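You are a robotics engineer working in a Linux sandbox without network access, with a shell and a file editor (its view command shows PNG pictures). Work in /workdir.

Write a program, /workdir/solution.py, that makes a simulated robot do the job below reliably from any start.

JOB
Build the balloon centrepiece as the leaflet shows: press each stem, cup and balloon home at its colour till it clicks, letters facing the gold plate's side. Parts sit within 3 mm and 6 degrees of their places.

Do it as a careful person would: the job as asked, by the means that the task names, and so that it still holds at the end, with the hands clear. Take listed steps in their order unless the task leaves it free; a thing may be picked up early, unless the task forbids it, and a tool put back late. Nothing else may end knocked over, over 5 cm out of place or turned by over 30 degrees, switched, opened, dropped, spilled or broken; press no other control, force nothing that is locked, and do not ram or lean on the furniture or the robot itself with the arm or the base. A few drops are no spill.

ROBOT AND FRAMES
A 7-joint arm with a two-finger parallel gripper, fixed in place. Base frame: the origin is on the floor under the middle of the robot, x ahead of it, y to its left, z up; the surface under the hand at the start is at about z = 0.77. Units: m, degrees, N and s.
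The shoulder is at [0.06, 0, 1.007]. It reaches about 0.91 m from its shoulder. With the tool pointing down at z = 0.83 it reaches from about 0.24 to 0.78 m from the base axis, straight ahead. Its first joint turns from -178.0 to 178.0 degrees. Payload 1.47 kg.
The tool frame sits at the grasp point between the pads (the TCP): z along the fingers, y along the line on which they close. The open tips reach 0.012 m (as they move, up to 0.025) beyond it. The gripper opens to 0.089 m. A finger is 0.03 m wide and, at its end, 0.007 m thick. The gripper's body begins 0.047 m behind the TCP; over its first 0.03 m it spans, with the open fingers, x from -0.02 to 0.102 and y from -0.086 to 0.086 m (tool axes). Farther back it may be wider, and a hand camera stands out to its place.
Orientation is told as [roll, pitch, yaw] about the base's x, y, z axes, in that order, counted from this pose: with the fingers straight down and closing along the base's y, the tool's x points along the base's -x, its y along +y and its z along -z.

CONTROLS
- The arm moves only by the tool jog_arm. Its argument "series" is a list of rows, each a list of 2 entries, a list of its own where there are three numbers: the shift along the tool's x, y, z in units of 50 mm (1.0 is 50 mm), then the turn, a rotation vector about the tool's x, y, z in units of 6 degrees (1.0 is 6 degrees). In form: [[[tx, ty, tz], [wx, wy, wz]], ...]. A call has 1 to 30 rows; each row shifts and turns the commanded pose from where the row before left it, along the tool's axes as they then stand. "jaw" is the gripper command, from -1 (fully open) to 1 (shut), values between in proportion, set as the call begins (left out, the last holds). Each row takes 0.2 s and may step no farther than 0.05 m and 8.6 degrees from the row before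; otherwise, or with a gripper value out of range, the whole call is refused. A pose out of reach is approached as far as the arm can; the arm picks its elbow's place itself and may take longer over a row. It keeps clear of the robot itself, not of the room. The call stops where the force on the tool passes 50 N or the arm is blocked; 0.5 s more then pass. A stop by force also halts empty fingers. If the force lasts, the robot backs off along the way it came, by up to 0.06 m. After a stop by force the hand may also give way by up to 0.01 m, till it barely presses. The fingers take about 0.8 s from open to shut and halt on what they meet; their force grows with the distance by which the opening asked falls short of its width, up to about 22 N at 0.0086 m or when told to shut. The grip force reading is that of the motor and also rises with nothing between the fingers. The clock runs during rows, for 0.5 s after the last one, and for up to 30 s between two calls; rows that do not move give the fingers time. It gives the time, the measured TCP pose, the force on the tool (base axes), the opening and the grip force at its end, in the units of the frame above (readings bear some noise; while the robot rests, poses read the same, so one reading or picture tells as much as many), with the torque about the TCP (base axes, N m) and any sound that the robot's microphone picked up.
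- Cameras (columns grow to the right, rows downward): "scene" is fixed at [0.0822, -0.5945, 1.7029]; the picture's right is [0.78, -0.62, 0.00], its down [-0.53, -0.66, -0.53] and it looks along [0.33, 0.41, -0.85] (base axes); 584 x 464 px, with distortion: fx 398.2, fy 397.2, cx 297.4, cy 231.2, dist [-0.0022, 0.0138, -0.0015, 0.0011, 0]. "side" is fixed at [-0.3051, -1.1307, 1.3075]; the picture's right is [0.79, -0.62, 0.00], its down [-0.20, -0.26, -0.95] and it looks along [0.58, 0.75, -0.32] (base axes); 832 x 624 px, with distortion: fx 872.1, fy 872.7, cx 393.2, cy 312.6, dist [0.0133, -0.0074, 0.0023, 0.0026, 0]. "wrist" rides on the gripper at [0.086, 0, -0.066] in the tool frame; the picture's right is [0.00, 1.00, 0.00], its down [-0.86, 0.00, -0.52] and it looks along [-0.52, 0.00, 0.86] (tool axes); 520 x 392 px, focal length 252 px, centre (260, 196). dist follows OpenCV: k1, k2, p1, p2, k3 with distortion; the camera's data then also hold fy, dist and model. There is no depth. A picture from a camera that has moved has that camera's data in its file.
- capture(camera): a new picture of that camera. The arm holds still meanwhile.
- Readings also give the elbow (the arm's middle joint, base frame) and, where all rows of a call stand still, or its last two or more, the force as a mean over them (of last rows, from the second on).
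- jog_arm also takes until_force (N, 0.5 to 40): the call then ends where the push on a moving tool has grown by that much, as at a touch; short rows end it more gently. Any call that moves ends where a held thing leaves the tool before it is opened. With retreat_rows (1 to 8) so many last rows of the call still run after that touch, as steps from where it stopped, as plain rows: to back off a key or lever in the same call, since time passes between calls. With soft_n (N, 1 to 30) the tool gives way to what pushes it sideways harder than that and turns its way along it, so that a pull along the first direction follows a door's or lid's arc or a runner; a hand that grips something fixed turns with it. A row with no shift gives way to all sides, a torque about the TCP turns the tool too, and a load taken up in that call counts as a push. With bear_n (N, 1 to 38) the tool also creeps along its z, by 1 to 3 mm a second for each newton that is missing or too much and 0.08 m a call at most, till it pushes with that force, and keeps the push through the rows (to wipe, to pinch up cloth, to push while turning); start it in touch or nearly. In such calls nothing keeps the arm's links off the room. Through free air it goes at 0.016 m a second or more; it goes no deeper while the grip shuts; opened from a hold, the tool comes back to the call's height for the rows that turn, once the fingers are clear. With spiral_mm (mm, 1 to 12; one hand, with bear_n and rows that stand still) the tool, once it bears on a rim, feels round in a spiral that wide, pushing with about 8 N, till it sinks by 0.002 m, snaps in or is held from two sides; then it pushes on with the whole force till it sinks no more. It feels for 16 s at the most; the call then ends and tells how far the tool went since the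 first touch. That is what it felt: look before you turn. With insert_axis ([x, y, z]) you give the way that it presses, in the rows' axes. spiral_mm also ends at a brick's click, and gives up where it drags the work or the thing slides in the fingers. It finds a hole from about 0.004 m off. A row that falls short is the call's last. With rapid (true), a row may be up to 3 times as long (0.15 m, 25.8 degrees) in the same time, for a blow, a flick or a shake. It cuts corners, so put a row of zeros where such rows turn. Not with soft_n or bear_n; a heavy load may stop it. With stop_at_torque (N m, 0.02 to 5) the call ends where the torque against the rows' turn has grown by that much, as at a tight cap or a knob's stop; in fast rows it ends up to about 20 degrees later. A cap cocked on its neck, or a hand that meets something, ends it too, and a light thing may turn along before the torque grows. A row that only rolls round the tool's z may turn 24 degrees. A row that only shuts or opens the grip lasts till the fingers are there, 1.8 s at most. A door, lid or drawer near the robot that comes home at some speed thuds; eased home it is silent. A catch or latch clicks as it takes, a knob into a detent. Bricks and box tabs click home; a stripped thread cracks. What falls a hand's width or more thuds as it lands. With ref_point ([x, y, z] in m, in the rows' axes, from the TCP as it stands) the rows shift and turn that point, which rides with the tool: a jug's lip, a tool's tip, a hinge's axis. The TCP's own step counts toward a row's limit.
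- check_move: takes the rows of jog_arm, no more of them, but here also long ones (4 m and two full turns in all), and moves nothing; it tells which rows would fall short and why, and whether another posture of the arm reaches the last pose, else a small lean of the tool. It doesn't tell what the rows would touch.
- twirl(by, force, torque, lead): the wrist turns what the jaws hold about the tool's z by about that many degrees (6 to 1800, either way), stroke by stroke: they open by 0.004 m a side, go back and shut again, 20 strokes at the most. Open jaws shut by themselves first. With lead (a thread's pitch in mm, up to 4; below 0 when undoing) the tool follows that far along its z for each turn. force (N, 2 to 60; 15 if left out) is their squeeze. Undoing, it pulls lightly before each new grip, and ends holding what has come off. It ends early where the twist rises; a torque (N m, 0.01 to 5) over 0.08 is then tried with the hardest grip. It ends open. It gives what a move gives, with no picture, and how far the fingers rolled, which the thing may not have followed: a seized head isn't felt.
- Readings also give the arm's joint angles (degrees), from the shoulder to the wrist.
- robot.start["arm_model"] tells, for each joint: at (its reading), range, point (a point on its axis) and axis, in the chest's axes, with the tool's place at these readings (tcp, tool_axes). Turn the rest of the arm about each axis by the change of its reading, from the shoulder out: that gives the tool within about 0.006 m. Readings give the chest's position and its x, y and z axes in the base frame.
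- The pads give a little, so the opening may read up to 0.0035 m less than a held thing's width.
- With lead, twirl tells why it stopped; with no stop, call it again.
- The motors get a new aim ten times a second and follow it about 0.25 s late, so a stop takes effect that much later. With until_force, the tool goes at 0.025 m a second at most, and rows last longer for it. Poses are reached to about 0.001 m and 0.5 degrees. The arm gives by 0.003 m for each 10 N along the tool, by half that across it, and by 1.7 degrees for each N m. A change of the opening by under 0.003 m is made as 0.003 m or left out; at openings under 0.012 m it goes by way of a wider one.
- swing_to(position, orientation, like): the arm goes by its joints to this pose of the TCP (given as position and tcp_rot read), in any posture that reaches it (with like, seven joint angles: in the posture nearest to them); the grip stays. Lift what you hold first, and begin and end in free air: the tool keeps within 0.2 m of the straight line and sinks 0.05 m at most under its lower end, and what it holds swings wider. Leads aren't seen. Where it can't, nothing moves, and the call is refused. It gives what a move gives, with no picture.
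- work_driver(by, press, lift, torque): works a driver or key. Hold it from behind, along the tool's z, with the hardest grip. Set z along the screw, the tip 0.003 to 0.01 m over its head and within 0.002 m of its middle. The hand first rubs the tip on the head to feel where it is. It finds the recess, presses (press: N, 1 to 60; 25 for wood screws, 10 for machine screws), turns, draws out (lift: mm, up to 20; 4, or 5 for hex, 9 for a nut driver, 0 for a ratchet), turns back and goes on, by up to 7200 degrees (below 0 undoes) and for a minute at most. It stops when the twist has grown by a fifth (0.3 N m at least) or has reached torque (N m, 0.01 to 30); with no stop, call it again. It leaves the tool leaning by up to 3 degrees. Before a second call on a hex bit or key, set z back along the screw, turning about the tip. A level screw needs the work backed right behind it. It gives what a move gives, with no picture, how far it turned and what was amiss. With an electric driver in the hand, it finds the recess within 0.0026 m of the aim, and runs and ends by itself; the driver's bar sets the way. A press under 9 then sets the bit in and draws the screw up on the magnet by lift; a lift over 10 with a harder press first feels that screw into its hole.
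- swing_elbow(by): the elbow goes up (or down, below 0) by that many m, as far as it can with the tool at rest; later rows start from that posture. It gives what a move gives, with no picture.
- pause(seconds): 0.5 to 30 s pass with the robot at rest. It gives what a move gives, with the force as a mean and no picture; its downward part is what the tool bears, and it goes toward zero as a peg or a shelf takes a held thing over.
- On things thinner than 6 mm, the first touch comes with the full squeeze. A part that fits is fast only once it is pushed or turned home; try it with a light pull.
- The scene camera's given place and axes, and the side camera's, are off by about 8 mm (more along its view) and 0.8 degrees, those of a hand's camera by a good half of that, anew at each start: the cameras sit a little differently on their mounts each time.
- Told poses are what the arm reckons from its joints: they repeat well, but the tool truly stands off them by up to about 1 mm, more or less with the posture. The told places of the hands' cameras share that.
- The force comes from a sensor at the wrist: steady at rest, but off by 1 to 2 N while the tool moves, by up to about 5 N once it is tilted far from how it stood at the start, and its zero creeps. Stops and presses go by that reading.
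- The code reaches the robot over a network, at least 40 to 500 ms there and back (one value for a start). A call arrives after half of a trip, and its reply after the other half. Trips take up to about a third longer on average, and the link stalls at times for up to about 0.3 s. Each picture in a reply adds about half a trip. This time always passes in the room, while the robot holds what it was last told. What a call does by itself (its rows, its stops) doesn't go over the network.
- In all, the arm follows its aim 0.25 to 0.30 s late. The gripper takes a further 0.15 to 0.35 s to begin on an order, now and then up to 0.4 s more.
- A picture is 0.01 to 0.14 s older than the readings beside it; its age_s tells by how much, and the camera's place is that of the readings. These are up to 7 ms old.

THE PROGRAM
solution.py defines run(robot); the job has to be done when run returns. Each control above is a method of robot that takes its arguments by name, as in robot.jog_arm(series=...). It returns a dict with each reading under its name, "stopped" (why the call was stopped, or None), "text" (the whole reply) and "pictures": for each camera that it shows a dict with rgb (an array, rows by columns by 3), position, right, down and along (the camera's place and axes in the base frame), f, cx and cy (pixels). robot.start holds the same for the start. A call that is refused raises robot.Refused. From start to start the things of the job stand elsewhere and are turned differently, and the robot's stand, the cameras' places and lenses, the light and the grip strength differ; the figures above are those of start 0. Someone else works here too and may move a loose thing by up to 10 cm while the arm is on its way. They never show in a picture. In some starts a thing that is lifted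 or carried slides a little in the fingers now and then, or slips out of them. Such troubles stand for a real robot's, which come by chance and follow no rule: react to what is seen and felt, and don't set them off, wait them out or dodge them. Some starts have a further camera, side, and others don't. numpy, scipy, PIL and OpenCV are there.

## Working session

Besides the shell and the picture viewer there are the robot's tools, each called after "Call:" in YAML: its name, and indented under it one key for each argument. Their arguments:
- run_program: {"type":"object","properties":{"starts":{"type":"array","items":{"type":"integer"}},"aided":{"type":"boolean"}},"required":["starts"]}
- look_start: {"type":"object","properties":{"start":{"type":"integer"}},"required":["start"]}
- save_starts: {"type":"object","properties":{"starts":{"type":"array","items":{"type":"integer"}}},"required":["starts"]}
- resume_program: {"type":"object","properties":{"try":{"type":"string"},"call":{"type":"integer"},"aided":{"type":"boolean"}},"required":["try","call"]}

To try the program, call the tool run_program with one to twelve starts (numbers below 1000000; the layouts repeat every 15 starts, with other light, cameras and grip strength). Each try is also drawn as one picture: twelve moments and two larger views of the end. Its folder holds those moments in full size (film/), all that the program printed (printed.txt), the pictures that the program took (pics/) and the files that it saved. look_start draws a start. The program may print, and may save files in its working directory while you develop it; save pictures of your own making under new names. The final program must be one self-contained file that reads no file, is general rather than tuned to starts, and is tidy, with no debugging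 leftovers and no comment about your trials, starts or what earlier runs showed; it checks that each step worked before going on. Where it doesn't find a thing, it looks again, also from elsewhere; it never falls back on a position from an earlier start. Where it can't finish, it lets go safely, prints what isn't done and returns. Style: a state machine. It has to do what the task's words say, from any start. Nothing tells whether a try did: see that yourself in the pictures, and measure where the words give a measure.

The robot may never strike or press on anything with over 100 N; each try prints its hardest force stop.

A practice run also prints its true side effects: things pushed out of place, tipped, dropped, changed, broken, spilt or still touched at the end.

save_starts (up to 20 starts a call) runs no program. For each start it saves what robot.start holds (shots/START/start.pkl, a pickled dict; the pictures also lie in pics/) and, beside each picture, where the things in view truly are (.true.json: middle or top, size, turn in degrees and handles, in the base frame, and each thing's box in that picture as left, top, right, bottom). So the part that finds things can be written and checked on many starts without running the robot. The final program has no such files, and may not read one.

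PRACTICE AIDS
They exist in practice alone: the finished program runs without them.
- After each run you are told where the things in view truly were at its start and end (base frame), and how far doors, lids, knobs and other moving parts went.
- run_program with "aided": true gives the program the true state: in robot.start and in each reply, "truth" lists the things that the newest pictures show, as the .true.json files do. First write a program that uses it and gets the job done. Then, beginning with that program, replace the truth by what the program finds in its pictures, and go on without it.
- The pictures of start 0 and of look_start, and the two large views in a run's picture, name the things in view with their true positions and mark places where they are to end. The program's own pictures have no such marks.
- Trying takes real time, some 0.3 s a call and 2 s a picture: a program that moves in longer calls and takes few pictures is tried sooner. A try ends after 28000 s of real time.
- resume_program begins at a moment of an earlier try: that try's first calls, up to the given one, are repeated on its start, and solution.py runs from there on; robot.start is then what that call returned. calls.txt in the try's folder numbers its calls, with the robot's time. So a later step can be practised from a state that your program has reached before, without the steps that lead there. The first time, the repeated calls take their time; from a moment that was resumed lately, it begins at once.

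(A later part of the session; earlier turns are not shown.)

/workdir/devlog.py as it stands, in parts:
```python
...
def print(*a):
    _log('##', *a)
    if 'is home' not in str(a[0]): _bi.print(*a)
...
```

View /workdir/tmp/end032.png

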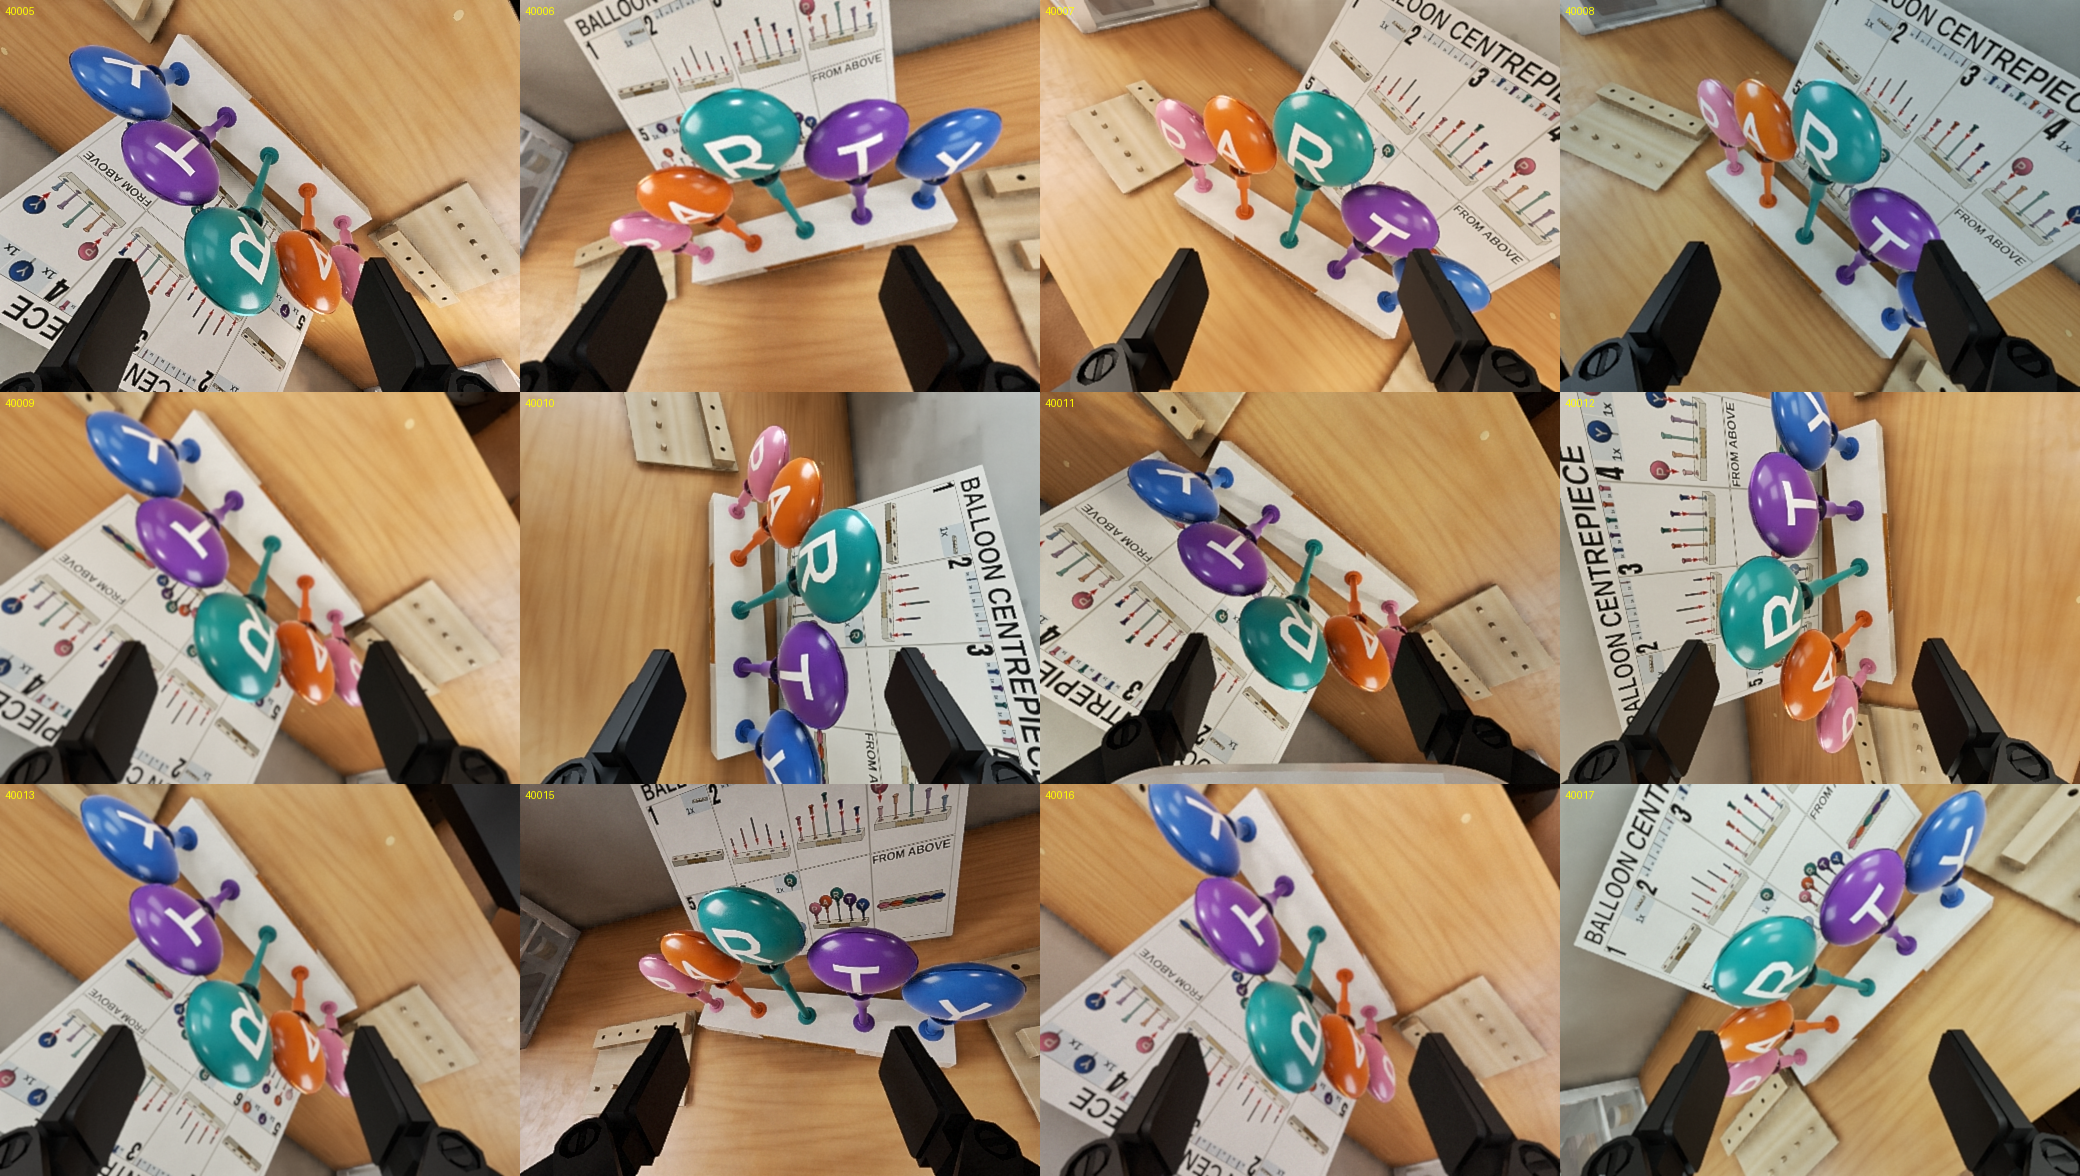

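```bash
cd /workdir && python - <<'E'
import numpy as np
# weight x,y,turn ; balloon x,y,turn for pink..blue (stems and cups were told at the same x,y)
D={40015:((.507,-.111,-103),[(.541,.042,-103),(.524,-.035,-103),(.507,-.111,-104),(.49,-.187,-103),(.473,-.263,77)]),
40016:((.511,-.119,-100),[(.538,.035,79),(.524,-.042,-100),(.511,-.119,79),(.497,-.196,-101),(.483,-.273,80)]),
40017:((.49,.09,-92),[(.497,.246,88),(.494,.168,88),(.49,.09,88),(.487,.013,-92),(.484,-.065,-93)]),
40005:((.504,-.076,-86),[(.494,.079,93),(.499,.002,94),(.504,-.076,92),(.509,-.154,92),(.515,-.232,-86)]),
40006:((.454,-.117,-81),[(.431,.037,-82),(.443,-.04,-81),(.454,-.117,97),(.466,-.195,-79),(.478,-.272,99)]),
40007:((.658,.016,-76),[(.619,.167,-76),(.639,.092,-77),(.658,.016,105),(.678,-.06,103),(.697,-.135,105)]),
40008:((.494,-.024,-88),[(.488,.132,92),(.491,.054,92),(.494,-.024,92),(.496,-.102,92),(.499,-.18,-88)]),
40009:((.606,-.106,-93),[(.614,.05,-93),(.61,-.028,88),(.606,-.106,86),(.602,-.184,86),(.598,-.262,-94)]),
40010:((.656,.09,-86),[(.644,.246,-86),(.65,.168,94),(.656,.09,95),(.662,.012,-84),(.668,-.065,-86)]),
40011:((.638,-.09,-82),[(.615,.065,-81),(.626,-.013,98),(.638,-.09,-84),(.649,-.167,97),(.66,-.244,-83)]),
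40012:((.595,-.021,-83),[(.576,.134,96),(.585,.056,-83),(.595,-.021,-84),(.605,-.098,-83),(.614,-.176,97)]),
40013:((.432,-.019,-94),[(.442,.137,-95),(.437,.059,-94),(.432,-.019,-94),(.426,-.097,-95),(.421,-.174,86)])}
for s,((x,y,a),B) in D.items():
    d=np.array([np.cos(np.radians(a)),np.sin(np.radians(a))])
    print(s,'%.1f mm'%max(1e3*np.linalg.norm(np.array(b[:2])-[x,y]-(i-2)*.078*d) for i,b in enumerate(B)),max(abs((b[2]-a+90)%180-90) for b in B),'deg')
E
cat runs/032_start40017/printed.txt | head -12; ls runs/032_start40017/pics | grep png | awk 'NR%1==0' | sed -n 60,140p | tr '\n' ' '; sed -n 150,290p runs/032_start40017/calls.txt | awk '{printf "%s:%s:%s ",$1,$2,$4}'
```

```text
40015 1.5 mm 1 deg
40016 1.0 mm 1 deg
40017 1.6 mm 1 deg
40005 1.1 mm 2 deg
40006 1.4 mm 2 deg
40007 1.3 mm 1 deg
40008 0.7 mm 0 deg
40009 0.3 mm 1 deg
40010 1.3 mm 2 deg
40011 1.4 mm 2 deg
40012 0.6 mm 1 deg
40013 1.0 mm 1 deg
orange stem is home
purple stem is home
teal stem is home
pink stem is home
seat: the hand ended 26 mm short (stopped in row 2: the force on the tool changed by as much as was asked; the commanded pose now lies on the row's line, as far along as the tool got)
seat: the hand ended 6 mm short (stopped in row 4: the force on the tool changed by as much as was asked; the commanded pose now lies on the row's line, as far along as the tool got)
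seat: the hand ended 8 mm short (stopped in row 4: the force on the tool changed by as much as was asked; the commanded pose now lies on the row's line, as far along as the tool got)
blue stem is home
blue cup is home
pink cup is home
purple cup is home
orange cup is home
566_wrist.png 576_wrist.png 586_wrist.png 597_wrist.png 608_wrist.png 616_wrist.png 625_wrist.png 627_wrist.png 637_wrist.png 653_wrist.png 662_wrist.png 672_wrist.png 687_wrist.png 689_wrist.png 696_wrist.png 716_wrist.png 726_wrist.png 742_wrist.png 755_wrist.png 772_wrist.png 775_wrist.png 777_wrist.png 150:288.5:jog_arm 151:291.3:jog_arm 152:293.0:swing_to 153:293.2:capture 154:295.4:jog_arm 155:300.3:jog_arm 156:301.6:jog_arm 157:304.6:jog_arm 158:306.0:jog_arm 159:307.3:swing_to 160:310.7:jog_arm 161:312.1:jog_arm 162:317.4:jog_arm 163:319.9:jog_arm 164:322.9:jog_arm 165:324.6:swing_to 166:326.2:swing_to 167:327.8:swing_to 168:329.4:swing_to 169:331.0:swing_to 170:332.7:swing_to 171:334.3:swing_to 172:335.9:swing_to 173:336.1:capture 174:339.4:jog_arm 175:340.7:jog_arm 176:343.8:jog_arm 177:345.2:jog_arm 178:347.9:jog_arm 179:348.1:capture 180:351.4:swing_to 181:357.4:jog_arm 182:358.7:jog_arm 183:360.3:jog_arm 184:363.2:jog_arm 185:365.2:jog_arm 186:366.5:swing_to 187:366.7:capture 188:368.4:swing_to 189:369.7:swing_to 190:370.9:swing_to 191:372.2:swing_to 192:373.7:swing_to 193:375.0:swing_to 194:376.3:swing_to 195:376.5:capture 196:378.4:swing_to 197:380.1:swing_to 198:380.2:capture 199:381.9:swing_to 200:383.4:swing_to 201:383.6:capture 202:386.7:jog_arm 203:388.3:swing_to 204:390.0:swing_to 205:391.8:swing_to 206:393.4:swing_to 207:395.0:swing_to 208:396.6:swing_to 209:398.2:swing_to 210:399.9:swing_to 211:400.1:capture 212:403.5:jog_arm 213:404.8:jog_arm 214:408.2:jog_arm 215:409.6:jog_arm 216:412.1:jog_arm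 217:414.3:swing_to 218:415.8:swing_to 219:417.3:swing_to 220:418.7:swing_to 221:420.1:swing_to 222:421.6:swing_to 223:423.0:swing_to 224:424.5:swing_to 225:426.8:swing_to 226:428.3:swing_to 227:428.5:capture 228:429.8:jog_arm 229:432.9:jog_arm 230:434.3:swing_to 231:435.5:swing_to 232:435.7:capture 233:437.4:jog_arm 234:439.7:jog_arm 235:440.8:swing_to 236:441.0:capture 237:442.9:jog_arm 238:444.8:jog_arm 239:447.1:jog_arm 240:449.4:jog_arm 241:451.6:jog_arm 242:453.8:jog_arm 243:455.5:jog_arm 244:458.2:jog_arm 245:460.6:jog_arm 246:462.5:jog_arm 247:465.2:jog_arm 248:466.9:jog_arm 249:471.8:jog_arm 250:473.8:jog_arm 251:477.1:jog_arm 252:479.5:jog_arm 253:481.9:jog_arm 254:484.1:jog_arm 255:486.1:jog_arm 256:490.2:jog_arm 257:492.4:jog_arm 258:494.2:jog_arm 259:498.7:jog_arm 260:500.9:jog_arm 261:503.1:jog_arm 262:505.2:jog_arm 263:506.2:swing_to 264:506.4:capture 265:508.0:jog_arm 266:510.4:jog_arm 267:510.5:capture 268:513.6:swing_to 269:515.0:swing_to 270:516.2:swing_to 271:517.4:swing_to 272:518.6:swing_to 273:519.8:swing_to 274:521.0:swing_to 275:522.2:swing_to 276:523.8:swing_to 277:529.8:jog_arm 278:531.2:jog_arm 279:532.5:jog_arm 280:535.5:jog_arm 281:537.5:jog_arm 282:539.0:swing_to 283:540.4:swing_to 284:540.6:capture 285:542.3:swing_to 286:543.6:swing_to 287:544.8:swing_to 288:546.0:swing_to 289:547.4:swing_to 290:548.8:swing_to 
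```

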